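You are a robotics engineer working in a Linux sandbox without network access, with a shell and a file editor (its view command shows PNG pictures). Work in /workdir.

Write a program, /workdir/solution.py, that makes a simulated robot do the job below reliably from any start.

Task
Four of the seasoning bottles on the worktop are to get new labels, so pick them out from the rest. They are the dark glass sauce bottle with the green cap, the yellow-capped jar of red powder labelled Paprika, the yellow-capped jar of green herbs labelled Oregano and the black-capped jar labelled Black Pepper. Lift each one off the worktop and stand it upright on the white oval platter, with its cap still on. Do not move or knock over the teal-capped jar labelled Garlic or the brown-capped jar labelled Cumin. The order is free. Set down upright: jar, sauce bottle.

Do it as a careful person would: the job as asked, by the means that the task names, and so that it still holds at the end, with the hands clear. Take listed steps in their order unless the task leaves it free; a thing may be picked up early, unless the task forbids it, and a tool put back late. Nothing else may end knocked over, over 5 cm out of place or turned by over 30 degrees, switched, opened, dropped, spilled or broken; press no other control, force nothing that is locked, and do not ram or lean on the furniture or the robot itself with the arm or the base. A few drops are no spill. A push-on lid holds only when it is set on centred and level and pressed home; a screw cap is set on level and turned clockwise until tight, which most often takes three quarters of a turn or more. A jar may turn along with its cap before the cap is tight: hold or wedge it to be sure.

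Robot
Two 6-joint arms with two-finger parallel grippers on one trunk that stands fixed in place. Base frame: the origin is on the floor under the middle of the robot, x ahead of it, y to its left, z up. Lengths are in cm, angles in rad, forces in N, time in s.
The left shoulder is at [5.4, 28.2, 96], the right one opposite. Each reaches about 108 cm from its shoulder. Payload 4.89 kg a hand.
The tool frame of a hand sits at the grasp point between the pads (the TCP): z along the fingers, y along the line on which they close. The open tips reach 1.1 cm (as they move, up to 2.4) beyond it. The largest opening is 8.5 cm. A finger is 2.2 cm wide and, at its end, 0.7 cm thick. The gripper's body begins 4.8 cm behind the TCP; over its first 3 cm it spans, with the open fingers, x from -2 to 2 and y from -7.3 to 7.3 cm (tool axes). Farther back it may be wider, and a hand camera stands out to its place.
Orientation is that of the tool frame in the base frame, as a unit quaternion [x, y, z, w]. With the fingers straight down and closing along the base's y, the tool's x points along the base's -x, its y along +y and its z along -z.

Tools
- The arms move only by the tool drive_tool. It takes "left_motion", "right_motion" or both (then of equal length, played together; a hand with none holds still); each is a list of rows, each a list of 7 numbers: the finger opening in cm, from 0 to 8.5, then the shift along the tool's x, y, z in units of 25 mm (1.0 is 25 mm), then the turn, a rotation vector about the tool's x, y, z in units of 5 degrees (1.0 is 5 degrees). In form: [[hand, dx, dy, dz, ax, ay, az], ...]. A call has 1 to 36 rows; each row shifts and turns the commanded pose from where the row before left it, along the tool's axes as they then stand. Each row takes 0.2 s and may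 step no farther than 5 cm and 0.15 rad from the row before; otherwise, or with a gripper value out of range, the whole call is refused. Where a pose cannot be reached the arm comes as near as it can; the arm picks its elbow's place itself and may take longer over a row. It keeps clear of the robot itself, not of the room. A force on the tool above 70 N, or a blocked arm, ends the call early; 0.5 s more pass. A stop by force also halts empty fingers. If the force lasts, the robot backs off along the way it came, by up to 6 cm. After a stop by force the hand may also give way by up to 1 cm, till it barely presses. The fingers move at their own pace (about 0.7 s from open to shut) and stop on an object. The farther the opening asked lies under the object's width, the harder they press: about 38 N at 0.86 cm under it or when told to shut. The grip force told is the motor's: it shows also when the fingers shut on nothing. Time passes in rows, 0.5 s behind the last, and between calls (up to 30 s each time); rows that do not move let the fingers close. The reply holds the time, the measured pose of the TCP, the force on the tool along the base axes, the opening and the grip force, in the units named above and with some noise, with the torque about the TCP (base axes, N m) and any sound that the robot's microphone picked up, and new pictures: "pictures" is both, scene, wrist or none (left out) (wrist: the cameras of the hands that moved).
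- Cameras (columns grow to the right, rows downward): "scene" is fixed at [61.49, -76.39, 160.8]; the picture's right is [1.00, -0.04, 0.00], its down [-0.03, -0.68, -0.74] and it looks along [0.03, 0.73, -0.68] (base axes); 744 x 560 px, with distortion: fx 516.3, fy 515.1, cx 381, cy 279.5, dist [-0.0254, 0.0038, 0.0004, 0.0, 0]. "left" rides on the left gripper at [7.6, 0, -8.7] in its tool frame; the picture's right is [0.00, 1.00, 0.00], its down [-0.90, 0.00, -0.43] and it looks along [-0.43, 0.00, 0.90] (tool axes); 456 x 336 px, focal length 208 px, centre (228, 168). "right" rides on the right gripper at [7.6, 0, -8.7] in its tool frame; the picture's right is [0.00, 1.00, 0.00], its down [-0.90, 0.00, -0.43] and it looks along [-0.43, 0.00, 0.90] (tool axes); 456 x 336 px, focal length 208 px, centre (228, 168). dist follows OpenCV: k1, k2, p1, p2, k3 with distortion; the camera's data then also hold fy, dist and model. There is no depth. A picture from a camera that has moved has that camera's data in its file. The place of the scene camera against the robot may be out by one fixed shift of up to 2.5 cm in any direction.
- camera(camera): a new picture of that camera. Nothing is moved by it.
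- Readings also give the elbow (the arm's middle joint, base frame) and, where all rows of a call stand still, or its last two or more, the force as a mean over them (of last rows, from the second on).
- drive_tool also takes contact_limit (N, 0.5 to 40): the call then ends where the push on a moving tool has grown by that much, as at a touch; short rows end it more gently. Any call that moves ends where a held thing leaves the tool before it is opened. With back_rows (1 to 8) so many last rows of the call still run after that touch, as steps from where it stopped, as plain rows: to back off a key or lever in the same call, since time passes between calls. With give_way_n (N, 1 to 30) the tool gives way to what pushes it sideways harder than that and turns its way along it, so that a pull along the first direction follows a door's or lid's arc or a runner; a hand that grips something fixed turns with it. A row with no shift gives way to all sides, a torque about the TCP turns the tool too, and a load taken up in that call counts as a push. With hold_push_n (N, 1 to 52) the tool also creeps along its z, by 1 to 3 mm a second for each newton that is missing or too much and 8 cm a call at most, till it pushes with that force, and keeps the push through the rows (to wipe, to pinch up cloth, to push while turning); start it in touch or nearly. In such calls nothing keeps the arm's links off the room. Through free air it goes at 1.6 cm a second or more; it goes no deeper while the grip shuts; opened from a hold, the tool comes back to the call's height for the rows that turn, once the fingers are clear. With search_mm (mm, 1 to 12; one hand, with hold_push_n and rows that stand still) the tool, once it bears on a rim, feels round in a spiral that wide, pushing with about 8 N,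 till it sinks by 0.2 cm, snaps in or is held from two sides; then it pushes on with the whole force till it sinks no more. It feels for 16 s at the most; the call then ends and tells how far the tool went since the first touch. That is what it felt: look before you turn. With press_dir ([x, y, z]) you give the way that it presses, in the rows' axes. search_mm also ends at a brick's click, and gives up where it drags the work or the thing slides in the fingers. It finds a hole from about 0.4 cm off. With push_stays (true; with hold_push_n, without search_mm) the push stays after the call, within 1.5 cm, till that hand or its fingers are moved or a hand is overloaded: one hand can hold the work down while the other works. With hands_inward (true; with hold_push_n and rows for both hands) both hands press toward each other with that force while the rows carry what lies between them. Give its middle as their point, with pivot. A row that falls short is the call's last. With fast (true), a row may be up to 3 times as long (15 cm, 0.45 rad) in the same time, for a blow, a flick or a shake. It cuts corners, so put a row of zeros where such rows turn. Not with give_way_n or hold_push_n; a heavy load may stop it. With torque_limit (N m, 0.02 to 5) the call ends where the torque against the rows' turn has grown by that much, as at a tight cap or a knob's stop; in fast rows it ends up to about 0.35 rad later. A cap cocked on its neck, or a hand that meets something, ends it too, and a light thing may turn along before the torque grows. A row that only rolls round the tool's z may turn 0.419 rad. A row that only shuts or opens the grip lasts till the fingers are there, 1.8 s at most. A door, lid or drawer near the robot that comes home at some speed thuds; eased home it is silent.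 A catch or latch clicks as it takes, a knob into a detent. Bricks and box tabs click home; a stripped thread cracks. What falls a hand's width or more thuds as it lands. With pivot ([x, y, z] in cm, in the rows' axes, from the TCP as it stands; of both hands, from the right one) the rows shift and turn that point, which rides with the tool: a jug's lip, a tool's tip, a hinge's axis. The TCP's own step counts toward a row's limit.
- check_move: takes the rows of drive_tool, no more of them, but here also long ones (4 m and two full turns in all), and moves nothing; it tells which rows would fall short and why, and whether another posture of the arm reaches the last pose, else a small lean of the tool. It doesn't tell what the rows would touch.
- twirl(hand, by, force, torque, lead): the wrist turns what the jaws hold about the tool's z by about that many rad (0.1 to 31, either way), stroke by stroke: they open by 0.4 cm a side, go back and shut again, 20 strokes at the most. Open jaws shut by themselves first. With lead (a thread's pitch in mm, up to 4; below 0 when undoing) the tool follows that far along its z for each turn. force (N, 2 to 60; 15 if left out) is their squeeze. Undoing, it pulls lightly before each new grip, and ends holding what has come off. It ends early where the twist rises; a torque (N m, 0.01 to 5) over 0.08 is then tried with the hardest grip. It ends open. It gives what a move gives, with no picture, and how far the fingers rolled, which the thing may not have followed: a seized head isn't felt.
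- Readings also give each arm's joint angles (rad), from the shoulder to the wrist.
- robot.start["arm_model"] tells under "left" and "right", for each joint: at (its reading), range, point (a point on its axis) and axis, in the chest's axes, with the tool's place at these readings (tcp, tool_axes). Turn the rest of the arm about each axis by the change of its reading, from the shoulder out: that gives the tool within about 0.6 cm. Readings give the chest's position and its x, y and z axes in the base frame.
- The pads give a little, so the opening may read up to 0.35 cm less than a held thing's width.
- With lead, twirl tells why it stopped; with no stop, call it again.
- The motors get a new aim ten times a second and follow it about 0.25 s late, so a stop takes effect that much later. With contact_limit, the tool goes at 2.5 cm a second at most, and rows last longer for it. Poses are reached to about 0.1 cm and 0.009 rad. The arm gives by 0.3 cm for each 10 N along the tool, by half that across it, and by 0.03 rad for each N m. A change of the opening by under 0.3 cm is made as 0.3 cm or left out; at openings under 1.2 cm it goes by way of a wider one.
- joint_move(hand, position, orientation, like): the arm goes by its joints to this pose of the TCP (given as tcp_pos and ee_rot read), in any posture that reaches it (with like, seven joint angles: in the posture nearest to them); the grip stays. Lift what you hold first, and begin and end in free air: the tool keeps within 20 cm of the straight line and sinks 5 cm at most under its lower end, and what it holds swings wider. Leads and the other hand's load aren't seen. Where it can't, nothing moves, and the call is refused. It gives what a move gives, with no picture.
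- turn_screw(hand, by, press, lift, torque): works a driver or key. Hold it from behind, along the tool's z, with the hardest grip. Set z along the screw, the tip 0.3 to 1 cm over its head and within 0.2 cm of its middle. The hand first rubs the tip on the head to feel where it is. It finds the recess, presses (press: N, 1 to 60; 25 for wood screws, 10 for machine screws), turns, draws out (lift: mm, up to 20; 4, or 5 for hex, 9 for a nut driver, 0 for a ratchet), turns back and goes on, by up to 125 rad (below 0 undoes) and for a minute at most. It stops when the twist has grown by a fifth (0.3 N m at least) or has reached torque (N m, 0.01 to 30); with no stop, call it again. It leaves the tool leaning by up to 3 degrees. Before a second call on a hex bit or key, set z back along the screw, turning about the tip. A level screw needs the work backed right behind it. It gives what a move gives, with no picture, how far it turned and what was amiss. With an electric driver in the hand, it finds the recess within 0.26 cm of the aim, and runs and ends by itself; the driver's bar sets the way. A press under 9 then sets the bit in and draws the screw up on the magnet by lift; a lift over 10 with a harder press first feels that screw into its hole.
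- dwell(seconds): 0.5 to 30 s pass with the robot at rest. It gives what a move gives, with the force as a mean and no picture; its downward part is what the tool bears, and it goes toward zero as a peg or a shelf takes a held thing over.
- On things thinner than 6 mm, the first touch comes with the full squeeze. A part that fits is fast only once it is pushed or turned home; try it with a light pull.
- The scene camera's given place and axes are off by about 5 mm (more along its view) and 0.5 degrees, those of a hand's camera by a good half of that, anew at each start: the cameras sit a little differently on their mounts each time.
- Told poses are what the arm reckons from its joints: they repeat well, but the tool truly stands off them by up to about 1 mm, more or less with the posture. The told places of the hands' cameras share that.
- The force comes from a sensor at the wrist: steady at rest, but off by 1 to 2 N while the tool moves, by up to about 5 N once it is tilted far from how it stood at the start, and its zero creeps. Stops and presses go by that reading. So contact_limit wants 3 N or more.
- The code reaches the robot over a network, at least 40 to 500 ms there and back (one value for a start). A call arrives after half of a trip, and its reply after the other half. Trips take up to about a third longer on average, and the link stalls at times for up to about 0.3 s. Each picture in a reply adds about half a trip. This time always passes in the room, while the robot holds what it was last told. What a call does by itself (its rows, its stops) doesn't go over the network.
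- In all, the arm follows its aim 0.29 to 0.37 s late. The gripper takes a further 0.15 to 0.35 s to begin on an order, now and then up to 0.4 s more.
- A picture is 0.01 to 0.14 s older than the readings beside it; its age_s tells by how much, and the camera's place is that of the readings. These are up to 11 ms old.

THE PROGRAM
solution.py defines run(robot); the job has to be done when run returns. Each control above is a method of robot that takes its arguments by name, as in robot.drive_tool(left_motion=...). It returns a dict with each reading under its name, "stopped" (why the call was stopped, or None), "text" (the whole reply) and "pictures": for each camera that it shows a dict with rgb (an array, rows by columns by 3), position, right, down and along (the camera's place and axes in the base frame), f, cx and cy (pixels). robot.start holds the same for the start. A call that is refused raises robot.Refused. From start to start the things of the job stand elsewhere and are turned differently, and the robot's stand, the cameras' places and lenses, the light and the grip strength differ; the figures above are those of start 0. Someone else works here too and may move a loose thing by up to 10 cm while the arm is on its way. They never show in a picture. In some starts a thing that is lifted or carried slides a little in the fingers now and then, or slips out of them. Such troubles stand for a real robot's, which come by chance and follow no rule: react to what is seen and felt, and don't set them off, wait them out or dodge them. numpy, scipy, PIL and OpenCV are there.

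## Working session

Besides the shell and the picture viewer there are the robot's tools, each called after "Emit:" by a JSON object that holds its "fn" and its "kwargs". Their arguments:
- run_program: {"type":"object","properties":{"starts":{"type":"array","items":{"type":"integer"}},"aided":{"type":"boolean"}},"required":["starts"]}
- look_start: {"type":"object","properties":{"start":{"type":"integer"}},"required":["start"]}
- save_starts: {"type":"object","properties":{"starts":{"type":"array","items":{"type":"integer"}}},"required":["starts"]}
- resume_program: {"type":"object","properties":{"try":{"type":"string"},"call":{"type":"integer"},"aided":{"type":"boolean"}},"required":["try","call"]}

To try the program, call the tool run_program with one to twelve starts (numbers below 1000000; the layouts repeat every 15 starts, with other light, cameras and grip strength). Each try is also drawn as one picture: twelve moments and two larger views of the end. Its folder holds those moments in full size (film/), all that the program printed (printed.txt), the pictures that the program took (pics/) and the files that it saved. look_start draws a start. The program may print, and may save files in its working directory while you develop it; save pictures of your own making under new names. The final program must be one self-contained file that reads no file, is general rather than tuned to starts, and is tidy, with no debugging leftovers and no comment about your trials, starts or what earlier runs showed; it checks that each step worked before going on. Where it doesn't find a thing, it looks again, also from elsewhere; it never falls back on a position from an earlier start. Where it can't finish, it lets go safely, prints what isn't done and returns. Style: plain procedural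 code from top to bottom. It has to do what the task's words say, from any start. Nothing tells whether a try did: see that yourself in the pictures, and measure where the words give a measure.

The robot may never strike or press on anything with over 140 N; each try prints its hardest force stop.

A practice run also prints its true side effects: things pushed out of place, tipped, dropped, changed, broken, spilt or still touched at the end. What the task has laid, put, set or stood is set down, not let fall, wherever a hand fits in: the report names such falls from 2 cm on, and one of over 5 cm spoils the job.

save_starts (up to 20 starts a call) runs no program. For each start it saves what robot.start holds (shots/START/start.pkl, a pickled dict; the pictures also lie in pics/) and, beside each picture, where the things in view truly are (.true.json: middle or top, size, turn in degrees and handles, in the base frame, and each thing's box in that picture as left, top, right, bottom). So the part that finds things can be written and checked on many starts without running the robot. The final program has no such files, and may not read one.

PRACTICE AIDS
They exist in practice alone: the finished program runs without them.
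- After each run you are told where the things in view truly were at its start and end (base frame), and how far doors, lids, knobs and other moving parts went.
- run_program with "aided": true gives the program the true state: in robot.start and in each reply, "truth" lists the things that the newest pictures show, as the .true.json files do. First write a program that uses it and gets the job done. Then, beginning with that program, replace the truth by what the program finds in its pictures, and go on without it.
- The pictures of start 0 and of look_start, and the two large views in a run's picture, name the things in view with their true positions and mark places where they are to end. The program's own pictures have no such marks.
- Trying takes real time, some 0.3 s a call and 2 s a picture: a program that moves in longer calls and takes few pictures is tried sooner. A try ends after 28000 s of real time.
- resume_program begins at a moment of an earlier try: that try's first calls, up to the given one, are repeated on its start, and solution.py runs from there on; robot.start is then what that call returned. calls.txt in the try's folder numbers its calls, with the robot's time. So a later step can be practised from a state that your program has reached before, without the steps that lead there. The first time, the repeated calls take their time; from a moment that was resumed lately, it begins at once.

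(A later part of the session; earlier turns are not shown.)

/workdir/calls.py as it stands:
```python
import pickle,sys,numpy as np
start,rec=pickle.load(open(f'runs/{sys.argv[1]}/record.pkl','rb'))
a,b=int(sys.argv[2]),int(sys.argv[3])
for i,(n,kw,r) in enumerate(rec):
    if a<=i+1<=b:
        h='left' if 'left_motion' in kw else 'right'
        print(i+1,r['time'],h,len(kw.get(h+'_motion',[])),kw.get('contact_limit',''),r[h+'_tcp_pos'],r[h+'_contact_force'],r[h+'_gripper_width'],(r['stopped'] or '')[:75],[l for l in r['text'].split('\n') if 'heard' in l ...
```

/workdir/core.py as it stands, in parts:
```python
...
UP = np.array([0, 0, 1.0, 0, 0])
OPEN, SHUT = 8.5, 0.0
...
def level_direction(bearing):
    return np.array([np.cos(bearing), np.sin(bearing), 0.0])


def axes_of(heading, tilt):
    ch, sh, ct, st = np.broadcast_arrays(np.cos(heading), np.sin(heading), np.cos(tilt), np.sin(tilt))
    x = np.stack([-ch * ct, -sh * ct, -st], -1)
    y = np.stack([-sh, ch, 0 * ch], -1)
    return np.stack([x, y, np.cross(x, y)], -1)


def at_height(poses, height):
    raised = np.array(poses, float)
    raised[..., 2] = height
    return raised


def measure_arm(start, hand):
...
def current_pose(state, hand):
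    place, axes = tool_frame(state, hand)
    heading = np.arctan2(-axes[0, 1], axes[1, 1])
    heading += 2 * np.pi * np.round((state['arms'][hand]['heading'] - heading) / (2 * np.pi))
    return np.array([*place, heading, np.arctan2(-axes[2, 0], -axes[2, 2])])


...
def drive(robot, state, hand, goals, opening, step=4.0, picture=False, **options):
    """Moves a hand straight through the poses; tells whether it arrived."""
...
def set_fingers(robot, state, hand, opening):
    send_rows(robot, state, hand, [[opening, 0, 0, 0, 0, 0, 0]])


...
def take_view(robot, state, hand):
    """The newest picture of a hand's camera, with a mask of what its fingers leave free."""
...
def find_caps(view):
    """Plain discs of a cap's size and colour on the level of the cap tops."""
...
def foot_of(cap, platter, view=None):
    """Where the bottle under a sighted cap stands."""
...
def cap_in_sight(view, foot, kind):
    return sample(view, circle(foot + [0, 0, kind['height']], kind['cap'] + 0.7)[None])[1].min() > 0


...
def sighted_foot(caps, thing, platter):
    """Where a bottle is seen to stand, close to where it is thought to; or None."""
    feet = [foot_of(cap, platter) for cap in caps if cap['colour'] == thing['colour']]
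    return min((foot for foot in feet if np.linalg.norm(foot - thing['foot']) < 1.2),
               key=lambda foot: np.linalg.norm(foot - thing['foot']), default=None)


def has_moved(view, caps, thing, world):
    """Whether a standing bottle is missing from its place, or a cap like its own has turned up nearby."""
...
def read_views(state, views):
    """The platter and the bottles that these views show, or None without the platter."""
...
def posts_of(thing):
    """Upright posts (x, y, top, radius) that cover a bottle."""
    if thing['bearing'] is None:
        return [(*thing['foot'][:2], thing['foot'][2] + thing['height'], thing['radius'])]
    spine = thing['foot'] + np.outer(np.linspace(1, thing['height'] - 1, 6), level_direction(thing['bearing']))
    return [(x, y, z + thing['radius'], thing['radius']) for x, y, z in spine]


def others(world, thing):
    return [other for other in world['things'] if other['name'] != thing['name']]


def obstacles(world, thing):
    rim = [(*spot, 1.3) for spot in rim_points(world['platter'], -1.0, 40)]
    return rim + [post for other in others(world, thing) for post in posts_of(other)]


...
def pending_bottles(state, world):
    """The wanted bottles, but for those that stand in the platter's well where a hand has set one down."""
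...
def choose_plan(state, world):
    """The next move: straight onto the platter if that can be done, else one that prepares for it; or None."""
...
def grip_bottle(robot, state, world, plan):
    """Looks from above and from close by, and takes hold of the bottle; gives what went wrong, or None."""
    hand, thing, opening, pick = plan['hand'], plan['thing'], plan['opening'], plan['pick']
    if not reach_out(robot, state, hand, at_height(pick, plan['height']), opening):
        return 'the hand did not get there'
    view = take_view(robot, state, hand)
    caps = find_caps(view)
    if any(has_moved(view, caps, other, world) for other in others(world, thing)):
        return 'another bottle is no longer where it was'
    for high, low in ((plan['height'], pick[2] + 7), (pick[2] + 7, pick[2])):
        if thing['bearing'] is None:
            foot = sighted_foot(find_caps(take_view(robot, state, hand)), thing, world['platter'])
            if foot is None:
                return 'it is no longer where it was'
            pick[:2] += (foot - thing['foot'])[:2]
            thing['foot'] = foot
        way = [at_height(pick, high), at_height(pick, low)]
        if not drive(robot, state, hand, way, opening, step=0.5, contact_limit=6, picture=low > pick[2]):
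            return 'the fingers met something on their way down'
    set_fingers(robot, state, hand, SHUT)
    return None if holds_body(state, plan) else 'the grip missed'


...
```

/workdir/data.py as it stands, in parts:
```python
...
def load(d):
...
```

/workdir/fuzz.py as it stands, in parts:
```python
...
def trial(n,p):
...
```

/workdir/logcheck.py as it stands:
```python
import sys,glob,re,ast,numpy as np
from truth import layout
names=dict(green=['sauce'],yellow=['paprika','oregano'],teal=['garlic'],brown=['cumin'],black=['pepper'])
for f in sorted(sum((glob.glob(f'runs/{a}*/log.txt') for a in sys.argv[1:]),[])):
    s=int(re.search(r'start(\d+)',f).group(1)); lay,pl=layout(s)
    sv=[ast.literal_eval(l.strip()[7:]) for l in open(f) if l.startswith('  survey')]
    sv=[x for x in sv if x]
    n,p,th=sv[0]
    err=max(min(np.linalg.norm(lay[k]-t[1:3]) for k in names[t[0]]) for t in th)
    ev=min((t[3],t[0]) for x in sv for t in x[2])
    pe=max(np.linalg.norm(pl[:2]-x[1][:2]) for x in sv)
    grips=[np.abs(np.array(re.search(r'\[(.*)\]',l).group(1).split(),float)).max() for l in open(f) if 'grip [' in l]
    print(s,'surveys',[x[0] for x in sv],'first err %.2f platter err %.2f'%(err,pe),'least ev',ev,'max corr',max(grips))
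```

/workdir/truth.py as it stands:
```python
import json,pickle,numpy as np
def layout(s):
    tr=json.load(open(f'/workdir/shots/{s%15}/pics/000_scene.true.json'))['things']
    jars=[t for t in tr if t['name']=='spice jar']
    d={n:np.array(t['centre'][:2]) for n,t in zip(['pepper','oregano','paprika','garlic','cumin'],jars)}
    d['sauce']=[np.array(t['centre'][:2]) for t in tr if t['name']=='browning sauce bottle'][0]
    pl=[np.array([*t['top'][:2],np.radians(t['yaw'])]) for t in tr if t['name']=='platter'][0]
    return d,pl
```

Emit:
{"fn": "run_program", "kwargs": {"starts": [43,44]}}

```text
start 43: the program ran to its end; ended at 297 s after 80 calls; force stops 0; side effects: none; picture: runs/017_start43/film.png
truly, at the start (base frame, cm): spice jar middle [79.2, 16.1, 95.0], turned 6.0 degrees; platter top [77.0, -17.0, 90.6], turned -90.0 degrees; spice jar middle [70.7, 22.5, 95.0], turned 161.0 degrees; browning sauce bottle middle [79.1, 36.5, 96.3], turned 0.0 degrees; spice jar middle [68.1, 30.4, 95.0], turned 49.0 degrees; spice jar middle [85.3, 29.0, 95.0], turned -13.0 degrees; spice jar middle [76.8, 43.5, 95.0], turned 68.0 degrees; lid middle [68.1, 30.4, 99.4], turned 49.0 degrees; lid middle [70.7, 22.5, 99.4], turned 161.0 degrees; bottle cap middle [79.1, 36.5, 102.1], turned 0.0 degrees; lid middle [76.8, 43.5, 99.4], turned 68.0 degrees; lid middle [79.2, 16.1, 99.4], turned 6.0 degrees; lid middle [85.3, 29.0, 99.4], turned -13.0 degrees
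truly, at the end (base frame, cm): spice jar middle [77.1, -23.5, 95.6], turned 5.0 degrees; platter top [77.0, -17.0, 90.6], turned -90.0 degrees; spice jar middle [73.4, -16.9, 95.6], turned 108.0 degrees; browning sauce bottle middle [77.1, -10.3, 96.9], turned -8.0 degrees; spice jar middle [80.7, -16.9, 95.6], turned 49.0 degrees; spice jar middle [85.3, 29.0, 95.0], turned -13.0 degrees; spice jar middle [76.8, 43.5, 95.0], turned 68.0 degrees
truly, parts that move: heat dial turns from -60 (shut) to 60 (open) degrees: -60 at the start, -60 to -60 on the way, -60 at the end; timer key slides from 0 (shut) to 2 (open) mm: -0 at the start, -0 to -0 on the way, -0 at the end; clear key slides from 0 (shut) to 2 (open) mm: -0 at the start, -0 to -0 on the way, -0 at the end; dial turns from 0 (shut) to 355 (open) degrees: 0 at the start, 0 to 0 on the way, 0 at the end; top drawer unit drawer slides from 0 (shut) to 475 (open) mm: 0 at the start, 0 to 0 on the way, 0 at the end
The second yellow-capped jar: it is no longer where it was. Looking again.
All four bottles stand on the platter.

start 44: the program ran to its end; ended at 304 s after 81 calls; force stops 0; side effects: none; picture: runs/017_start44/film.png
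truly, at the start (base frame, cm): spice jar middle [81.2, -3.1, 95.0], turned -8.0 degrees; platter top [77.0, -27.0, 90.6], turned -90.0 degrees; spice jar middle [76.5, 4.0, 95.0], turned 43.0 degrees; browning sauce bottle middle [65.5, 13.3, 96.3], turned -40.0 degrees; spice jar middle [65.2, 1.9, 95.0], turned -91.0 degrees; spice jar middle [67.5, 34.1, 95.0], turned -113.0 degrees; spice jar middle [71.4, 24.5, 95.0], turned 124.0 degrees; bottle cap middle [65.5, 13.3, 102.1], turned -40.0 degrees; lid middle [67.5, 34.1, 99.4], turned -113.0 degrees; lid middle [71.4, 24.5, 99.4], turned 124.0 degrees; lid middle [65.2, 1.9, 99.4], turned -91.0 degrees; serving platter middle [77.0, -27.0, 91.4], turned -90.0 degrees; lid middle [76.5, 4.0, 99.4], turned 43.0 degrees; lid middle [81.2, -3.1, 99.4], turned -8.0 degrees
truly, at the end (base frame, cm): spice jar middle [76.7, -33.8, 95.6], turned -8.0 degrees; platter top [77.0, -27.0, 90.6], turned -90.0 degrees; spice jar middle [73.2, -26.9, 95.6], turned 27.0 degrees; browning sauce bottle middle [77.1, -20.4, 96.9], turned -137.0 degrees; spice jar middle [80.7, -27.0, 95.6], turned -95.0 degrees; spice jar middle [67.5, 34.1, 95.0], turned -113.0 degrees; spice jar middle [71.4, 24.5, 95.0], turned 124.0 degrees; lid middle [67.5, 34.1, 99.4], turned -113.0 degrees
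truly, parts that move: heat dial turns from -60 (shut) to 60 (open) degrees: -60 at the start, -60 to -60 on the way, -60 at the end; timer key slides from 0 (shut) to 2 (open) mm: -0 at the start, -0 to -0 on the way, -0 at the end; dial turns from 0 (shut) to 355 (open) degrees: 0 at the start, 0 to 0 on the way, 0 at the end; top drawer unit drawer slides from 0 (shut) to 475 (open) mm: 0 at the start, 0 to 0 on the way, 0 at the end; clear key slides from 0 (shut) to 2 (open) mm: -0 at the start, -0 to -0 on the way, -0 at the end
NOTE 46 180.8 [65.46, 13.39, 106.64] stopped in row 14 (right hand): the held thing left the tool; the commanded pose is now the measured one
The sauce bottle: it slipped out of the fingers. Looking again.
All four bottles stand on the platter.
```

```bash
cd /workdir; cat runs/017_start43/log.txt runs/017_start44/log.txt; python3 calls.py 017_start44 42 49
```

```text
  survey (9, [77.0, -17.05, 1.57], [('yellow', 68.0, 30.2, 1.7), ('yellow', 70.6, 22.3, 1.5), ('green', 79.0, 36.3, 1.2), ('teal', 85.2, 28.8, 1.4), ('brown', 76.8, 43.3, 1.3), ('black', 79.1, 15.9, 1.8)])
  plan black  final right [79.1 15.9 96.4] [-112.  -37.] [ 77.  -23.4  97. ] [-112.  -37.] h 112.9 open 6.5
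     grip [0.11 0.23] 4.29 23.8
     lowered True [0.03 0.02 0.12] 4.29
     placed off [0.1  0.06 0.  ]
  plan yellow  final right [70.6 22.3 96.7] [68. 30.] [ 80.6 -17.   97.3] [-75.  30.] h 113.2 open 6.5
     grip [0.16 0.07] 6.53 0.0
The second yellow-capped jar: it is no longer where it was. Looking again.
  survey (9, [77.01, -16.97, 1.57], [('yellow', 68.1, 30.3, 1.7), ('yellow', 70.7, 22.4, 1.5), ('green', 79.0, 36.4, 1.1), ('teal', 85.1, 28.9, 1.3), ('brown', 76.7, 43.3, 1.2), ('black', 77.1, -23.4, 1.8)])
  plan yellow  final left [68.1 30.3 96.1] [105. -45.] [ 80.6 -17.   96.7] [105. -45.] h 112.6 open 6.5
     grip [ 0.02 -0.01] 4.22 23.5
     lowered True [ 0.   -0.02  0.  ] 4.22
     placed off [-0.    0.11  0.  ]
  plan yellow  final right [70.7 22.4 96.7] [202. -30.] [ 73.4 -17.   97.3] [150. -30.] h 113.2 open 6.5
     grip [0.12 0.06] 4.19 23.6
     lowered True [0.03 0.02 0.15] 4.19
     placed off [ 0.05 -0.13  0.  ]
  plan green  final left [79.  36.4 98.6] [105. -30.] [ 77.  -10.6  99.2] [ 98. -30.] h 113.1 open 6.9
     grip [ 0.12 -0.08] 4.52 23.9
     lowered True [-0.01  0.04  0.09] 4.52
     placed off [0.02 0.22 0.  ]
  survey (9, [77.03, -16.98, 1.57], [('yellow', 80.6, -17.0, 2.2), ('yellow', 73.3, -17.0, 1.7), ('green', 77.0, -10.3, 2.0), ('teal', 85.2, 28.9, 1.3), ('brown', 76.8, 43.5, 1.2), ('black', 77.2, -23.4, 1.8)])
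All four bottles stand on the platter.
  survey (9, [76.9, -26.91, 1.56], [('yellow', 76.4, 4.0, 3.0), ('yellow', 65.1, 1.9, 1.4), ('green', 65.4, 13.2, 2.3), ('teal', 67.5, 34.1, 1.5), ('brown', 71.4, 24.6, 0.9), ('black', 81.2, -3.0, 2.5)])
  plan black  final right [81.2 -3.  96.7] [-98. -30.] [ 76.8 -33.3  97.3] [-98. -30.] h 113.2 open 6.5
     grip [0.08 0.39] 4.28 30.1
     lowered True [-0.07  0.04  0.09] 4.28
     placed off [-0.1  -0.16  0.  ]
  plan yellow  final right [65.1  1.9 97.2] [38.  0.] [ 80.5 -26.9  97.8] [38.  0.] h 113.7 open 6.5
     grip [-0.06  0.01] 4.24 29.9
     lowered True [ 0.1  -0.03  0.  ] 4.2
     placed off [ 0.05 -0.01  0.  ]
  plan yellow  final right [76.4  4.  96.9] [165. -20.] [ 73.3 -26.9  97.5] [150. -20.] h 113.4 open 6.5
     grip [ 0.22 -0.04] 4.28 29.0
     lowered True [ 0.03 -0.06  0.03] 4.28
     placed off [-0.09 -0.04  0.  ]
  plan green  final right [65.4 13.2 98.6] [ 0. 10.] [ 77.  -20.5  99.2] [-90.  10.] h 113.1 open 6.9
     grip [0.   0.12] 4.61 29.8
NOTE 46 180.8 [65.46, 13.39, 106.64] stopped in row 14 (right hand): the held thing left the tool; the commanded pose is now the measured one
The sauce bottle: it slipped out of the fingers. Looking again.
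  survey (9, [77.03, -26.96, 1.56], [('yellow', 73.1, -26.8, 2.1), ('yellow', 80.7, -26.9, 1.9), ('green', 65.5, 13.4, 2.3), ('teal', 67.5, 34.1, 1.5), ('brown', 71.5, 24.5, 0.9), ('black', 76.7, -33.7, 1.2)])
  plan green  final right [65.5 13.4 98.6] [188. -10.] [ 77.1 -20.6  99.2] [ 90. -10.] h 113.1 open 6.9
     grip [0.27 0.12] 4.61 29.8
     lowered True [ 0.03 -0.02  0.01] 4.56
     placed off [0.01 0.25 0.  ]
  survey (9, [77.09, -26.94, 1.56], [('yellow', 73.1, -26.8, 2.1), ('yellow', 80.7, -26.9, 1.9), ('green', 77.0, -20.3, 2.1), ('teal', 67.5, 34.1, 1.5), ('brown', 71.5, 24.6, 0.9), ('black', 76.7, -33.7, 1.3)])
All four bottles stand on the platter.
42 165.5 right 21  [65.51, 13.24, 113.08] [-0.3, -0.9, 0.3] 6.92  
43 170.3 right 18 6 [65.42, 13.31, 105.69] [0.2, 0.1, 0.5] 6.92  
44 174.6 right 16 6 [65.43, 13.42, 98.6] [-0.3, 0.2, 1.0] 6.92  
45 176.9 right 1  [65.42, 13.43, 98.59] [0.2, 0.6, 0.8] 4.61  
46 180.8 right 25 9 [65.46, 13.39, 106.64] [0.0, -0.1, 0.2] 1.27 stopped in row 14 (right hand): the held thing left the tool; the commanded 
47 182.7 right 1  [65.46, 13.4, 106.62] [-0.1, 0.1, 0.1] 6.36  
48 184.3 right 4  [65.47, 13.42, 113.1] [-0.3, -0.1, 0.1] 6.36  
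49 188.8 right 18  [38.01, -51.97, 121.49] [0.2, -0.2, 0.2] 8.53  
```

```bash
cd /workdir && cat > nearpics.py <<'E'
import pickle,sys,numpy as np,cv2
from PIL import Image
import core as C
ims=[]
for run in sys.argv[1:]:
    start,rec=pickle.load(open(f'runs/{run}/record.pkl','rb'))
    state=dict(arms={h:C.measure_arm(start,h) for h in C.PARK})
    for i,(n,kw,r) in enumerate(rec):
        if kw.get('contact_limit')==6 and kw.get('pictures')=='wrist':
            h='left' if 'left_motion' in kw else 'right'
            state['reading']=r; v=C.take_view(None,state,h); pose=C.current_pose(state,h)
            caps=C.find_caps(v); pl=np.array([0,0,0.])
            near=[(c['colour'],round(float(c['quality']),2),(C.foot_of(c,pl)[:2]-pose[:2]).round(2).tolist()) for c in caps if np.linalg.norm(C.foot_of(c,pl)[:2]-pose[:2])<3]
            foot=np.array([*pose[:2],90.])
            print(run,i+1,'lean',round(np.degrees(pose[4])),'z',round(pose[2],1),near,'in sight',C.cap_in_sight(v,foot,C.JAR),C.cap_in_sight(v,foot,C.BOTTLE))
            ims.append(v['rgb'])
ims=ims[:12]
while len(ims)%4: ims.append(ims[0]*0)
Image.fromarray(np.vstack([np.hstack(ims[i:i+4]) for i in range(0,len(ims),4)])).resize((1368,252*len(ims)//4)).save('v/near.png')
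E
python3 nearpics.py 017_start43 017_start44
```

```text
017_start43 13 lean -37 z 103.3 [('black', 0.64, [-0.0, 0.23])] in sight True True
017_start43 23 lean 30 z 103.6 [] in sight False False
017_start43 39 lean -45 z 102.9 [('yellow', 0.95, [-0.12, 0.36])] in sight True True
017_start43 50 lean -30 z 103.7 [('yellow', 0.92, [0.08, 0.13])] in sight True True
017_start43 61 lean -30 z 105.6 [('green', 0.9, [0.0, 0.34])] in sight True True
017_start44 13 lean -30 z 103.7 [('black', 0.61, [0.05, 0.07])] in sight True True
017_start44 23 lean 0 z 104.2 [('yellow', 0.88, [0.18, 0.2])] in sight True True
017_start44 33 lean -20 z 103.9 [('yellow', 0.91, [-0.16, 0.01])] in sight True True
017_start44 43 lean 10 z 105.7 [('green', 0.76, [0.11, 0.16])] in sight True True
017_start44 61 lean -10 z 105.6 [('green', 0.57, [0.07, -0.1])] in sight True True
```

View /workdir/v/near.png

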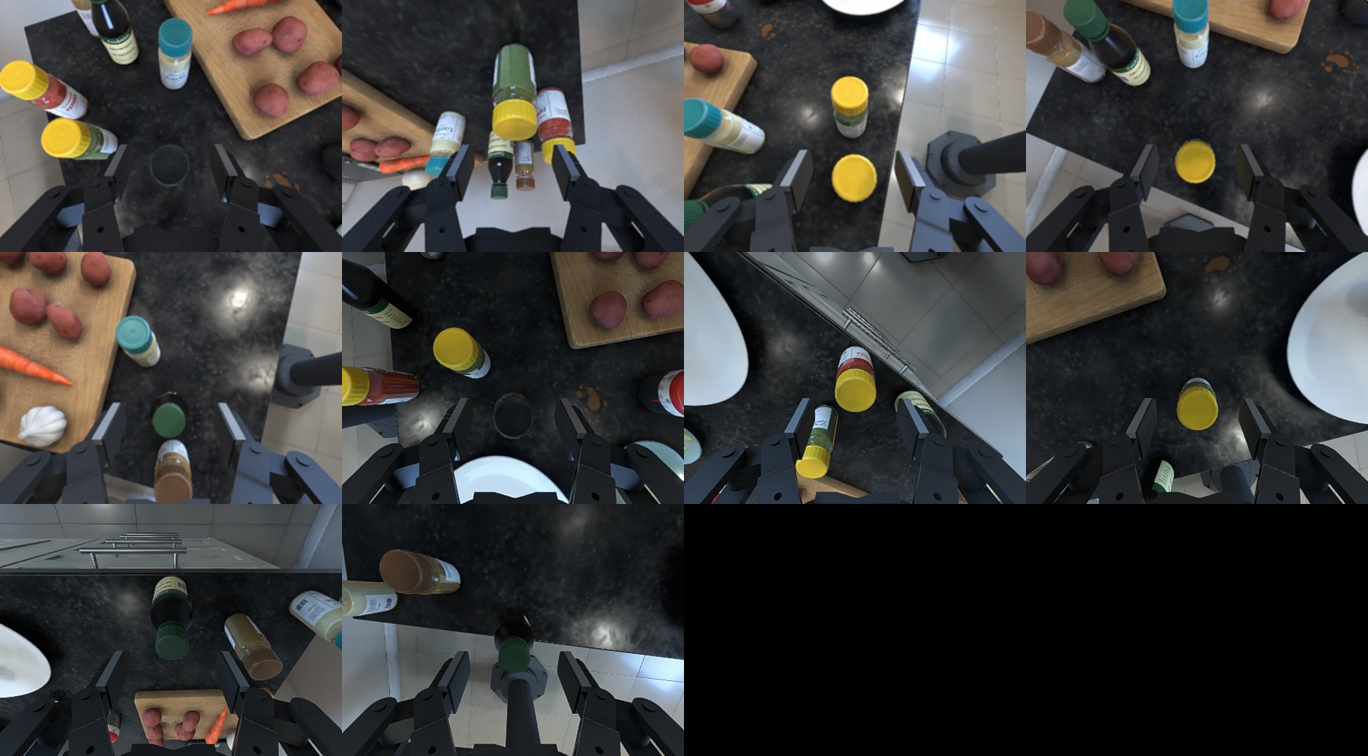

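```bash
cd /workdir && python3 - <<'E'
s=open('core.py').read()
a=s[s.index("    for high, low in ((plan['height']"):s.index("    set_fingers(robot, state, hand, SHUT)")]
b='''    if thing['bearing'] is None:
        foot = sighted_foot(caps, thing, world['platter'])
        if foot is None:
            return 'it is no longer where it was'
        pick[:2] += (foot - thing['foot'])[:2]
    way = [at_height(pick, plan['height']), pick + 7 * UP]
    if not drive(robot, state, hand, way, opening, step=0.6, contact_limit=6, picture=True):
        return 'the fingers met something on their way down'
    view = take_view(robot, state, hand)
    if has_moved(view, find_caps(view), thing, world):
        return 'it is no longer where it was'
    if not drive(robot, state, hand, [pick], opening, step=0.5, contact_limit=6):
        return 'the fingers met something on their way down'
'''
s=s.replace(a,b)
open('core.py','w').write(s)
E
timeout 200 python3 fuzz.py 0 4 0.5; cat core.py hook.py > solution.py
cat > fuzzwhy.py <<'E'
import sys,fuzz,numpy as np,core as C
_cp=C.choose_plan
def cp(state,world):
    p=_cp(state,world)
    if p is None and C.pending_bottles(state,world):
        print('   platter',world['platter'].round(1),[(t['colour'],t['foot'].round(1).tolist(),t['bearing'] and round(np.degrees(t['bearing']))) for t in world['things']],'pending',[t['foot'].round(1).tolist() for t in C.pending_bottles(state,world)],file=sys.stderr)
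    return p
C.choose_plan=cp
for n in (15,17,22,52,65,79): fuzz.trial(n,.6)
E
timeout 400 python3 fuzzwhy.py 2>&1 | cut -c1-420
```

```text
0 0.5 156 troubles 5 All four bottles stand on the platter.  2s
1 0.5 137 troubles 5 All four bottles stand on the platter.  2s
2 0.5 63 troubles 0 All four bottles stand on the platter.  2s
3 0.5 98 troubles 3 All four bottles stand on the platter.  2s
   platter [ 74.6 -37.1   1.6] [('yellow', [78.3, -37.1, 90.6], None), ('yellow', [74.5, -43.5, 90.6], None), ('green', [71.1, -37.0, 90.6], None), ('teal', [75.4, 45.0, 90.0], None), ('brown', [68.7, 35.8, 90.0], None), ('black', [81.0, -41.2, 92.8], 334)] pending [[81.0, -41.2, 92.8]]
   platter [ 74.6 -37.1   1.6] [('yellow', [78.2, -37.2, 90.6], None), ('yellow', [74.5, -43.5, 90.6], None), ('green', [71.0, -37.0, 90.6], None), ('teal', [75.4, 45.0, 90.0], None), ('brown', [68.7, 35.8, 90.0], None), ('black', [81.0, -41.2, 92.8], 334)] pending [[81.0, -41.2, 92.8]]
15 0.6 186 troubles 8 Not done: the pepper jar is not set down on the platter.  26s
17 0.6 154 troubles 9 All four bottles stand on the platter.  3s
22 0.6 63 troubles 0 All four bottles stand on the platter.  2s
52 0.6 133 troubles 4 All four bottles stand on the platter.  3s
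65 0.6 256 troubles 12 All four bottles stand on the platter.  4s
79 0.6 64 troubles 0 All four bottles stand on the platter.  1s
```

```bash
cd /workdir && cat surveys.py; cat > cover.py <<'E'
"""Offline: can the planner finish after the bottle being lifted has toppled at its place?"""
import pickle,sys,glob,time,numpy as np,core as C
def world_of(run):
    start,rec=pickle.load(open(f'runs/{run}/record.pkl','rb'))
    state=dict(arms={h:C.measure_arm(start,h) for h in C.PARK},set_down=[]); views=[]
    for n,kw,r in rec:
        if kw.get('pictures')=='wrist' and len(views)<9:
            state['reading']=r; views.append(C.take_view(None,state,'left' if 'left_motion' in kw else 'right'))
    return state,C.read_views(state,views)
def finish(state,w):
    steps=''
    for _ in range(8):
        p=C.choose_plan(state,w)
        if not p: break
        t=p['thing']; steps+='F' if p['final'] else 'S' if p['goal'][2]<91 else 'T'
        t['foot']=p['goal']
        if steps[-1]=='T':
            ax=C.axes_of(*p['place'][3:])@C.axes_of(*p['pick'][3:]).T@C.level_direction(t['bearing']); t['bearing']=np.arctan2(ax[1],ax[0])
        else: t['bearing']=None
        if p['final']: state['set_down'].append(p['goal'])
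    return steps,not C.pending_bottles(state,w)
if __name__=='__main__':
  rng=np.random.default_rng(int(sys.argv[1])); res=[]
  for run in [d[5:] for d in sorted(glob.glob('runs/01[23]_start*'))][:15]:
    state,w=world_of(run); out=[]
    for k in range(4):
        p=C.choose_plan(state,w); t=p['thing']
        for _ in range(50):
            b=rng.uniform(0,2*np.pi); f=t['foot']+C.level_direction(b)*rng.uniform(-1,6)+[*rng.normal(0,2,2),t['radius']]
            ly=dict(t,foot=f,bearing=b); sp=np.array(C.posts_of(ly))[:,:2]
            if sp[:,0].min()>w['platter'][0]-12.5 and sp[:,0].max()<92 and all(np.hypot(*(sp-[x,y]).T).min()>r+t['radius'] for x,y,_,r in C.obstacles(w,t)): break
        w2=dict(w,things=[ly if o is t else dict(o) for o in w['things']]); s2=dict(state,set_down=list(state['set_down']))
        desc=(t['colour'],f[:2].round().tolist(),round(np.degrees(b))); t0=time.time()
        steps,ok=finish(s2,w2); res.append(ok); out.append(steps+('' if ok else ' FAIL %s'%(desc,))+' %.0fs'%(time.time()-t0))
        t['foot']=p['goal']; state['set_down'].append(p['goal'])
    print(run,' | '.join(out),flush=True)
  print(sum(res),len(res))
E
nohup python3 cover.py 1 > cover1.txt 2>&1 &
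```

```text
import pickle,glob,os,numpy as np
def surveys(C,d):
    """Lists of views, one for each survey in a recorded run."""
    start,rec=pickle.load(open(d+'/record.pkl','rb'))
    out=[];cur=[]
    for n,kw,r in rec:
        if n!='drive_tool' or not r.get('pictures'): continue
        h='left' if 'left_motion' in kw else 'right'
        if h not in r['pictures']: continue
        look=r[h+'_tcp_pos'][2]>116.5 and r[h+'_gripper_width']>8.3
        if look:
            st=dict(reading=r,arms={h:dict(camera_error=np.zeros(6),heading=0)})
            v=C.take_view(None,st,h); v['truth']=r.get('truth')
            if cur and cur[-1]['hand']=='right' and h=='left': out.append(cur); cur=[]
            cur.append(v)
        elif cur: out.append(cur); cur=[]
    if cur: out.append(cur)
    return start,out
```

Emit:
{"fn": "run_program", "kwargs": {"starts": [45,46,47,48,49,50]}}

```text
start 45: the program ran to its end; ended at 343 s after 84 calls; force stops 0; side effects: none; picture: runs/018_start45/film.png
truly, at the start (base frame, cm): spice jar middle [69.7, 17.4, 95.0], turned 173.0 degrees; platter top [74.6, -37.1, 90.6], turned 89.0 degrees; spice jar middle [90.1, 5.7, 95.0], turned 27.0 degrees; browning sauce bottle middle [77.0, 29.6, 96.3], turned 180.0 degrees; spice jar middle [82.8, 19.3, 95.0], turned 98.0 degrees; spice jar middle [75.4, 45.0, 95.0], turned -44.0 degrees; spice jar middle [68.7, 35.8, 95.0], turned 94.0 degrees; lid middle [69.7, 17.4, 99.4], turned 173.0 degrees; lid middle [68.7, 35.8, 99.4], turned 94.0 degrees; bottle cap middle [77.0, 29.6, 102.1], turned 180.0 degrees; lid middle [75.4, 45.0, 99.4], turned -44.0 degrees; lid middle [82.8, 19.3, 99.4], turned 98.0 degrees; serving platter middle [74.6, -37.1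, 91.4], turned 89.0 degrees; lid middle [90.1, 5.7, 99.4], turned 27.0 degrees; heat dial middle [93.5, -40.5, 97.2], turned to -60.0 degrees (shut -60.0, open 60.0)
truly, at the end (base frame, cm): spice jar middle [78.4, -37.2, 95.6], turned 84.0 degrees; platter top [74.6, -37.1, 90.6], turned 89.0 degrees; spice jar middle [74.7, -43.4, 95.6], turned 27.0 degrees; browning sauce bottle middle [74.8, -30.8, 96.9], turned -172.0 degrees; spice jar middle [71.3, -37.0, 95.6], turned 59.0 degrees; spice jar middle [75.4, 45.0, 95.0], turned -44.0 degrees; spice jar middle [68.7, 35.8, 95.0], turned 94.0 degrees; lid middle [68.7, 35.8, 99.4], turned 94.0 degrees; lid middle [71.3, -37.0, 100.1], turned 59.0 degrees; lid middle [74.7, -43.4, 100.1], turned 27.0 degrees; lid middle [75.4, 45.0, 99.4], turned -44.0 degrees
truly, parts that move: heat dial turns from -60 (shut) to 60 (open) degrees: -60 at the start, -60 to -60 on the way, -60 at the end; timer key slides from 0 (shut) to 2 (open) mm: -0 at the start, -0 to -0 on the way, -0 at the end; dial turns from 0 (shut) to 355 (open) degrees: 0 at the start, 0 to 0 on the way, 0 at the end; clear key slides from 0 (shut) to 2 (open) mm: -0 at the start, -0 to -0 on the way, -0 at the end; top drawer unit drawer slides from 0 (shut) to 475 (open) mm: 0 at the start, 0 to 0 on the way, 0 at the end
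The first yellow-capped jar: it slid or caught as it was lifted. Looking again.
All four bottles stand on the platter.

start 46: the program ran to its end; ended at 306 s after 83 calls; force stops 0; side effects: none; picture: runs/018_start46/film.png
truly, at the start (base frame, cm): spice jar middle [79.6, 14.0, 95.0], turned 12.0 degrees; platter top [73.6, -12.5, 90.6], turned -95.0 degrees; spice jar middle [93.3, 9.2, 95.0], turned 169.0 degrees; browning sauce bottle middle [66.1, 20.4, 96.3], turned 51.0 degrees; spice jar middle [72.3, 31.9, 95.0], turned -172.0 degrees; spice jar middle [79.3, 46.5, 95.0], turned 108.0 degrees; spice jar middle [76.4, 21.0, 95.0], turned -94.0 degrees; bottle cap middle [66.1, 20.4, 102.1], turned 51.0 degrees; lid middle [72.3, 31.9, 99.4], turned -171.0 degrees; lid middle [76.4, 21.0, 99.4], turned -93.0 degrees; lid middle [79.3, 46.5, 99.4], turned 108.0 degrees; lid middle [79.6, 14.0, 99.4], turned 12.0 degrees; serving platter middle [73.6, -12.5, 91.4], turned -95.0 degrees
truly, at the end (base frame, cm): spice jar middle [70.1, -12.3, 95.6], turned 8.0 degrees; platter top [73.6, -12.5, 90.6], turned -95.0 degrees; spice jar middle [73.1, -19.0, 95.6], turned 172.0 degrees; browning sauce bottle middle [77.2, -13.0, 96.9], turned 51.0 degrees; spice jar middle [74.3, -6.0, 95.6], turned -168.0 degrees; spice jar middle [79.3, 46.5, 95.0], turned 108.0 degrees; spice jar middle [76.4, 21.0, 95.0], turned -94.0 degrees
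truly, parts that move: dial turns from 0 (shut) to 355 (open) degrees: 0 at the start, 0 to 0 on the way, 0 at the end; heat dial turns from -60 (shut) to 60 (open) degrees: -60 at the start, -60 to -60 on the way, -60 at the end; timer key slides from 0 (shut) to 2 (open) mm: -0 at the start, -0 to -0 on the way, -0 at the end; clear key slides from 0 (shut) to 2 (open) mm: -0 at the start, -0 to -0 on the way, -0 at the end; top drawer unit drawer slides from 0 (shut) to 475 (open) mm: 0 at the start, 0 to 0 on the way, 0 at the end
NOTE 39 145.2 [79.5, 14.03, 103.59] stopped in row 12 (left hand): the held thing left the tool; the commanded pose is now the measured one
The pepper jar: it slipped out of the fingers. Looking again.
All four bottles stand on the platter.

start 47: the program ran to its end; ended at 237 s after 63 calls; force stops 0; side effects: none; picture: runs/018_start47/film.png
truly, at the start (base frame, cm): spice jar middle [70.1, 7.0, 95.0], turned -151.0 degrees; platter top [77.0, -22.0, 90.6], turned -90.0 degrees; spice jar middle [76.6, 7.5, 95.0], turned -83.0 degrees; browning sauce bottle middle [72.8, 15.3, 96.3], turned -87.0 degrees; spice jar middle [85.3, 20.9, 95.0], turned -109.0 degrees; spice jar middle [79.0, 30.5, 95.0], turned 132.0 degrees; spice jar middle [68.5, 42.5, 95.0], turned 60.0 degrees; bottle cap middle [72.8, 15.3, 102.1], turned -87.0 degrees; lid middle [68.5, 42.5, 99.4], turned 60.0 degrees; lid middle [70.1, 7.0, 99.4], turned -151.0 degrees; lid middle [79.0, 30.5, 99.4], turned 132.0 degrees; lid middle [76.6, 7.5, 99.4], turned -83.0 degrees; lid middle [85.3, 20.9, 99.4], turned -109.0 degrees
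truly, at the end (base frame, cm): spice jar middle [77.3, -28.2, 95.6], turned -150.0 degrees; platter top [77.0, -22.0, 90.6], turned -90.0 degrees; spice jar middle [80.8, -21.7, 95.6], turned -82.0 degrees; browning sauce bottle middle [73.5, -22.1, 96.9], turned -147.0 degrees; spice jar middle [76.9, -15.8, 95.6], turned 154.0 degrees; spice jar middle [79.0, 30.5, 95.0], turned 132.0 degrees; spice jar middle [68.5, 42.5, 95.0], turned 60.0 degrees; lid middle [68.5, 42.5, 99.4], turned 60.0 degrees
truly, parts that move: heat dial turns from -60 (shut) to 60 (open) degrees: -60 at the start, -60 to -60 on the way, -60 at the end; timer key slides from 0 (shut) to 2 (open) mm: -0 at the start, -0 to -0 on the way, -0 at the end; clear key slides from 0 (shut) to 2 (open) mm: -0 at the start, -0 to -0 on the way, -0 at the end; dial turns from 0 (shut) to 355 (open) degrees: 0 at the start, 0 to 0 on the way, 0 at the end; top drawer unit drawer slides from 0 (shut) to 475 (open) mm: 0 at the start, 0 to 0 on the way, 0 at the end
All four bottles stand on the platter.

start 48: the program ran to its end; ended at 234 s after 63 calls; force stops 0; side effects: none; picture: runs/018_start48/film.png
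truly, at the start (base frame, cm): spice jar middle [81.6, 19.7, 95.0], turned 90.0 degrees; platter top [77.0, -27.0, 90.6], turned -90.0 degrees; spice jar middle [70.7, -3.3, 95.0], turned 63.0 degrees; browning sauce bottle middle [70.1, 5.1, 96.3], turned -173.0 degrees; spice jar middle [84.1, 2.8, 95.0], turned -152.0 degrees; spice jar middle [78.0, 36.7, 95.0], turned 77.0 degrees; spice jar middle [73.7, 21.9, 95.0], turned -91.0 degrees; bottle cap middle [70.1, 5.1, 102.1], turned -173.0 degrees; lid middle [73.7, 21.9, 99.4], turned -91.0 degrees; lid middle [70.7, -3.3, 99.4], turned 63.0 degrees; serving platter middle [77.0, -27.0, 91.4], turned -90.0 degrees; lid middle [81.6, 19.7, 99.4], turned 90.0 degrees
truly, at the end (base frame, cm): spice jar middle [77.2, -20.7, 95.6], turned 90.0 degrees; platter top [77.0, -27.0, 90.6], turned -90.0 degrees; spice jar middle [77.4, -33.1, 95.6], turned 63.0 degrees; browning sauce bottle middle [80.8, -26.8, 96.9], turned -176.0 degrees; spice jar middle [73.6, -27.0, 95.6], turned 178.0 degrees; spice jar middle [78.0, 36.7, 95.0], turned 77.0 degrees; spice jar middle [73.7, 21.9, 95.0], turned -91.0 degrees
truly, parts that move: heat dial turns from -60 (shut) to 60 (open) degrees: -60 at the start, -60 to -60 on the way, -60 at the end; timer key slides from 0 (shut) to 2 (open) mm: -0 at the start, -0 to -0 on the way, -0 at the end; dial turns from 0 (shut) to 355 (open) degrees: 0 at the start, 0 to 0 on the way, 0 at the end; top drawer unit drawer slides from 0 (shut) to 475 (open) mm: 0 at the start, 0 to 0 on the way, 0 at the end; clear key slides from 0 (shut) to 2 (open) mm: -0 at the start, -0 to -0 on the way, -0 at the end
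All four bottles stand on the platter.

start 49: the program ran to its end; ended at 270 s after 64 calls; force stops 0; side effects: none; picture: runs/018_start49/film.png
truly, at the start (base frame, cm): spice jar middle [89.6, 4.0, 95.0], turned 134.0 degrees; platter top [77.0, -22.0, 90.6], turned -90.0 degrees; spice jar middle [67.9, 20.4, 95.0], turned 127.0 degrees; browning sauce bottle middle [76.0, 23.4, 96.3], turned -167.0 degrees; spice jar middle [74.2, 35.3, 95.0], turned -15.0 degrees; spice jar middle [65.7, 31.4, 95.0], turned 22.0 degrees; spice jar middle [85.5, 31.8, 95.0], turned 23.0 degrees; lid middle [65.7, 31.4, 99.4], turned 22.0 degrees; lid middle [67.9, 20.4, 99.4], turned 127.0 degrees; lid middle [74.2, 35.3, 99.4], turned -15.0 degrees; bottle cap middle [76.0, 23.4, 102.1], turned -167.0 degrees; lid middle [85.5, 31.8, 99.4], turned 23.0 degrees; serving platter middle [77.0, -22.0, 91.4], turned -90.0 degrees
truly, at the end (base frame, cm): spice jar middle [77.6, -28.0, 95.6], turned 135.0 degrees; platter top [77.0, -22.0, 90.6], turned -90.0 degrees; spice jar middle [80.8, -21.6, 95.6], turned 127.0 degrees; browning sauce bottle middle [73.8, -22.1, 96.9], turned 164.0 degrees; spice jar middle [77.1, -15.7, 95.6], turned -15.0 degrees; spice jar middle [65.7, 31.4, 95.0], turned 22.0 degrees; spice jar middle [85.5, 31.8, 95.0], turned 23.0 degrees; lid middle [65.7, 31.4, 99.4], turned 22.0 degrees
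truly, parts that move: heat dial turns from -60 (shut) to 60 (open) degrees: -60 at the start, -60 to -60 on the way, -60 at the end; timer key slides from 0 (shut) to 2 (open) mm: -0 at the start, -0 to -0 on the way, -0 at the end; dial turns from 0 (shut) to 355 (open) degrees: 0 at the start, 0 to 0 on the way, 0 at the end; top drawer unit drawer slides from 0 (shut) to 475 (open) mm: 0 at the start, 0 to 0 on the way, 0 at the end
All four bottles stand on the platter.

start 50: the program ran to its end; ended at 301 s after 82 calls; force stops 0; side effects: none; picture: runs/018_start50/film.png
truly, at the start (base frame, cm): spice jar middle [75.6, 8.0, 95.0], turned 130.0 degrees; platter top [68.6, -26.4, 90.6], turned 91.0 degrees; spice jar middle [87.0, 10.6, 95.0], turned 92.0 degrees; browning sauce bottle middle [60.1, 24.6, 96.3], turned -17.0 degrees; spice jar middle [64.7, 35.5, 95.0], turned 112.0 degrees; spice jar middle [72.9, 29.1, 95.0], turned 34.0 degrees; spice jar middle [74.3, 47.6, 95.0], turned -150.0 degrees; bottle cap middle [60.1, 24.6, 102.1], turned -17.0 degrees; lid middle [64.7, 35.5, 99.4], turned 112.0 degrees; serving platter middle [68.6, -26.4, 91.4], turned 91.0 degrees; lid middle [72.9, 29.1, 99.4], turned 34.0 degrees; lid middle [74.3, 47.6, 99.4], turned -150.0 degrees; lid middle [75.6, 8.0, 99.4], turned 130.0 degrees; heat dial middle [88.5, -40.5, 97.2], turned to -60.0 degrees (shut -60.0, open 60.0)
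truly, at the end (base frame, cm): spice jar middle [68.8, -32.7, 95.6], turned 129.0 degrees; spice jar middle [72.3, -26.3, 95.6], turned -21.0 degrees; browning sauce bottle middle [65.0, -26.4, 96.9], turned -67.0 degrees; spice jar middle [68.5, -19.9, 95.6], turned 112.0 degrees; spice jar middle [72.9, 29.1, 95.0], turned 34.0 degrees; spice jar middle [74.3, 47.6, 95.0], turned -150.0 degrees; bottle cap middle [65.0, -26.4, 102.8], turned -67.0 degrees; lid middle [68.8, -32.7, 100.1], turned 129.0 degrees; lid middle [74.3, 47.6, 99.4], turned -150.0 degrees
truly, parts that move: heat dial turns from -60 (shut) to 60 (open) degrees: -60 at the start, -60 to -60 on the way, -60 at the end; dial turns from 0 (shut) to 355 (open) degrees: 0 at the start, 0 to 0 on the way, 0 at the end; timer key slides from 0 (shut) to 2 (open) mm: -0 at the start, -0 to -0 on the way, -0 at the end; clear key slides from 0 (shut) to 2 (open) mm: -0 at the start, -0 to -0 on the way, -0 at the end; top drawer unit drawer slides from 0 (shut) to 475 (open) mm: 0 at the start, 0 to 0 on the way, 0 at the end
NOTE 37 137.5 [60.04, 24.53, 102.36] stopped in row 7 (right hand): the held thing left the tool; the commanded pose is now the measured one
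The sauce bottle: it slipped out of the fingers. Looking again.
All four bottles stand on the platter.
```

```bash
cd /workdir && cat cover1.txt; grep -h "lowered\|NOTE\|Looking" runs/018_start45/log.txt runs/018_start46/log.txt runs/018_start50/log.txt; python3 logcheck.py 017 018; python3 nearpics.py 018_start4{5,6,7,8,9} 018_start50 | cut -c5-
```

```text
012_start27 FFFSF 2s | FFSF 2s | F FAIL ('green', [84.0, 22.0], 58) 10s | TSF 6s
012_start28 FFFTSF 6s | FFSF 1s | FSF 1s | SF 1s
012_start29 FFF FAIL ('black', [84.0, -4.0], 38) 12s | FFTSF 6s | FTSF 5s | SF 1s
012_start30 FFFSF 3s | FFTSF 6s | FTSF 6s | TSF 5s
013_start31 FFFSF 2s | FFTSF 6s | FTSF 5s | SF 1s
013_start32 FFFSF 2s | FFTSF 6s | FSF 1s | TSF 6s
013_start33 FFFTSF 7s | FFSF 1s | FSF 2s | SF 1s
013_start34 FFF FAIL ('black', [87.0, 4.0], 76) 12s | FFSF 1s | FSF 1s | SF 1s
013_start35 FFFSF 2s | FF FAIL ('yellow', [88.0, 16.0], 77) 13s | FSF 1s | SF 3s
013_start36 FFFTSF 8s | FFSF 3s | F FAIL ('yellow', [84.0, 23.0], 71) 12s | SF 1s
013_start37 FFFSF 2s | FFSF 1s | FSF 1s | SF 1s
013_start38 FFFTTTTT FAIL ('black', [68.0, 0.0], 321) 38s | FFTTTTTT FAIL ('yellow', [81.0, 13.0], 104) 45s | FSF 1s | SF 1s
013_start39 FFFSF 2s | FFSF 1s | FTSF 6s | SF 1s
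013_start40 FFFTSF 6s | FFTSF 6s | FSF 1s | SF 1s
013_start41 FFFSF 2s | FFTSF 6s | FTSF 6s | SF 1s
53 60
     lowered True [ 0.02 -0.01 -0.01] 4.24
     lowered True [-0.02 -0.   -0.01] 4.28
     lowered True [-0.01 -0.06  3.57] 3.84
The first yellow-capped jar: it slid or caught as it was lifted. Looking again.
     lowered True [-0.06  0.09  1.83] 4.12
     lowered True [-0.02  0.1   1.02] 4.52
     lowered True [ 0.04 -0.01  0.51] 4.17
     lowered True [ 0.02 -0.02  0.08] 4.52
NOTE 39 145.2 [79.5, 14.03, 103.59] stopped in row 12 (left hand): the held thing left the tool; the commanded pose is now the measured one
The pepper jar: it slipped out of the fingers. Looking again.
     lowered True [ 0.05 -0.01  0.09] 4.28
     lowered True [-0.02  0.06 -0.02] 4.2
     lowered True [ 0.08  0.08 -0.01] 4.28
     lowered True [-0.05 -0.11  0.01] 4.24
NOTE 37 137.5 [60.04, 24.53, 102.36] stopped in row 7 (right hand): the held thing left the tool; the commanded pose is now the measured one
The sauce bottle: it slipped out of the fingers. Looking again.
     lowered True [-0.04 -0.01  0.14] 4.64
     lowered True [0.01 0.02 0.06] 4.24
43 surveys [9, 9, 9] first err 0.22 platter err 0.05 least ev (1.1, 'green') max corr 0.23
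44 surveys [9, 9, 9] first err 0.14 platter err 0.13 least ev (0.9, 'brown') max corr 0.39
45 surveys [9, 9, 9] first err 0.22 platter err 0.15 least ev (0.9, 'teal') max corr 0.1
46 surveys [9, 9, 9] first err 0.14 platter err 0.08 least ev (0.8, 'yellow') max corr 0.18
47 surveys [9, 9] first err 0.14 platter err 0.07 least ev (0.8, 'brown') max corr 0.24
48 surveys [9, 9] first err 0.22 platter err 0.13 least ev (1.4, 'black') max corr 0.24
49 surveys [9, 9] first err 0.10 platter err 0.22 least ev (1.0, 'brown') max corr 0.3
50 surveys [9, 9, 9] first err 0.20 platter err 0.13 least ev (0.8, 'brown') max corr 0.3
start45 13 lean -45 z 103.1 [('yellow', 0.93, [-0.14, -0.08])] in sight True True
start45 24 lean -30 z 103.7 [('black', 0.7, [-0.11, 0.18])] in sight True True
start45 34 lean -45 z 103.1 [('yellow', 0.93, [-0.22, 0.02])] in sight True True
start45 54 lean -45 z 103.1 [('yellow', 0.93, [-0.19, 0.01])] in sight True True
start45 65 lean -45 z 105.5 [('green', 0.82, [-0.28, -0.29])] in sight True True
start46 14 lean -37 z 103.5 [('yellow', 0.91, [0.1, -0.04])] in sight True True
start46 25 lean -20 z 105.6 [('green', 0.48, [0.15, 0.19])] in sight True True
start46 36 lean 10 z 104.0 [('black', 0.71, [0.17, -0.03])] in sight True True
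start46 54 lean -10 z 104.1 [('black', 0.5, [0.42, -0.53])] in sight True True
start46 64 lean -20 z 103.9 [('yellow', 0.9, [-0.02, -0.15])] in sight True True
start47 13 lean 10 z 104.2 [('black', 0.76, [0.01, 0.17])] in sight True True
start47 23 lean -20 z 104.0 [('yellow', 0.89, [0.14, -0.09])] in sight True True
start47 33 lean 20 z 105.6 [('green', 0.7, [-0.0, 0.14])] in sight True False
start47 44 lean 30 z 103.7 [] in sight False False
start48 13 lean 10 z 104.2 [('yellow', 0.86, [0.41, 0.18])] in sight True True
start48 23 lean 10 z 105.6 [('green', 0.79, [0.31, 0.18])] in sight True True
start48 33 lean -30 z 103.7 [('yellow', 0.95, [-0.0, 0.31])] in sight True True
start48 44 lean -30 z 103.7 [('black', 0.73, [0.03, -0.28])] in sight True True
start49 13 lean -37 z 103.5 [('black', 0.75, [0.23, 0.01])] in sight True True
start49 23 lean -20 z 104.0 [('yellow', 0.84, [0.37, 0.17])] in sight True True
start49 34 lean -37 z 105.6 [('green', 0.77, [0.13, 0.03])] in sight True True
start49 45 lean -45 z 103.1 [('yellow', 0.94, [0.05, -0.08])] in sight True True
start50 13 lean -20 z 103.9 [('black', 0.5, [0.39, 0.74])] in sight True True
start50 24 lean -45 z 103.1 [('yellow', 0.92, [0.4, -0.11])] in sight True True
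start50 34 lean 20 z 105.6 [('green', 0.59, [-0.72, -0.17])] in sight True False
start50 52 lean -20 z 105.6 [('green', 0.69, [0.56, -0.05])] in sight True True
start50 63 lean -30 z 103.7 [('yellow', 0.94, [-0.21, 0.04])] in sight True True
```

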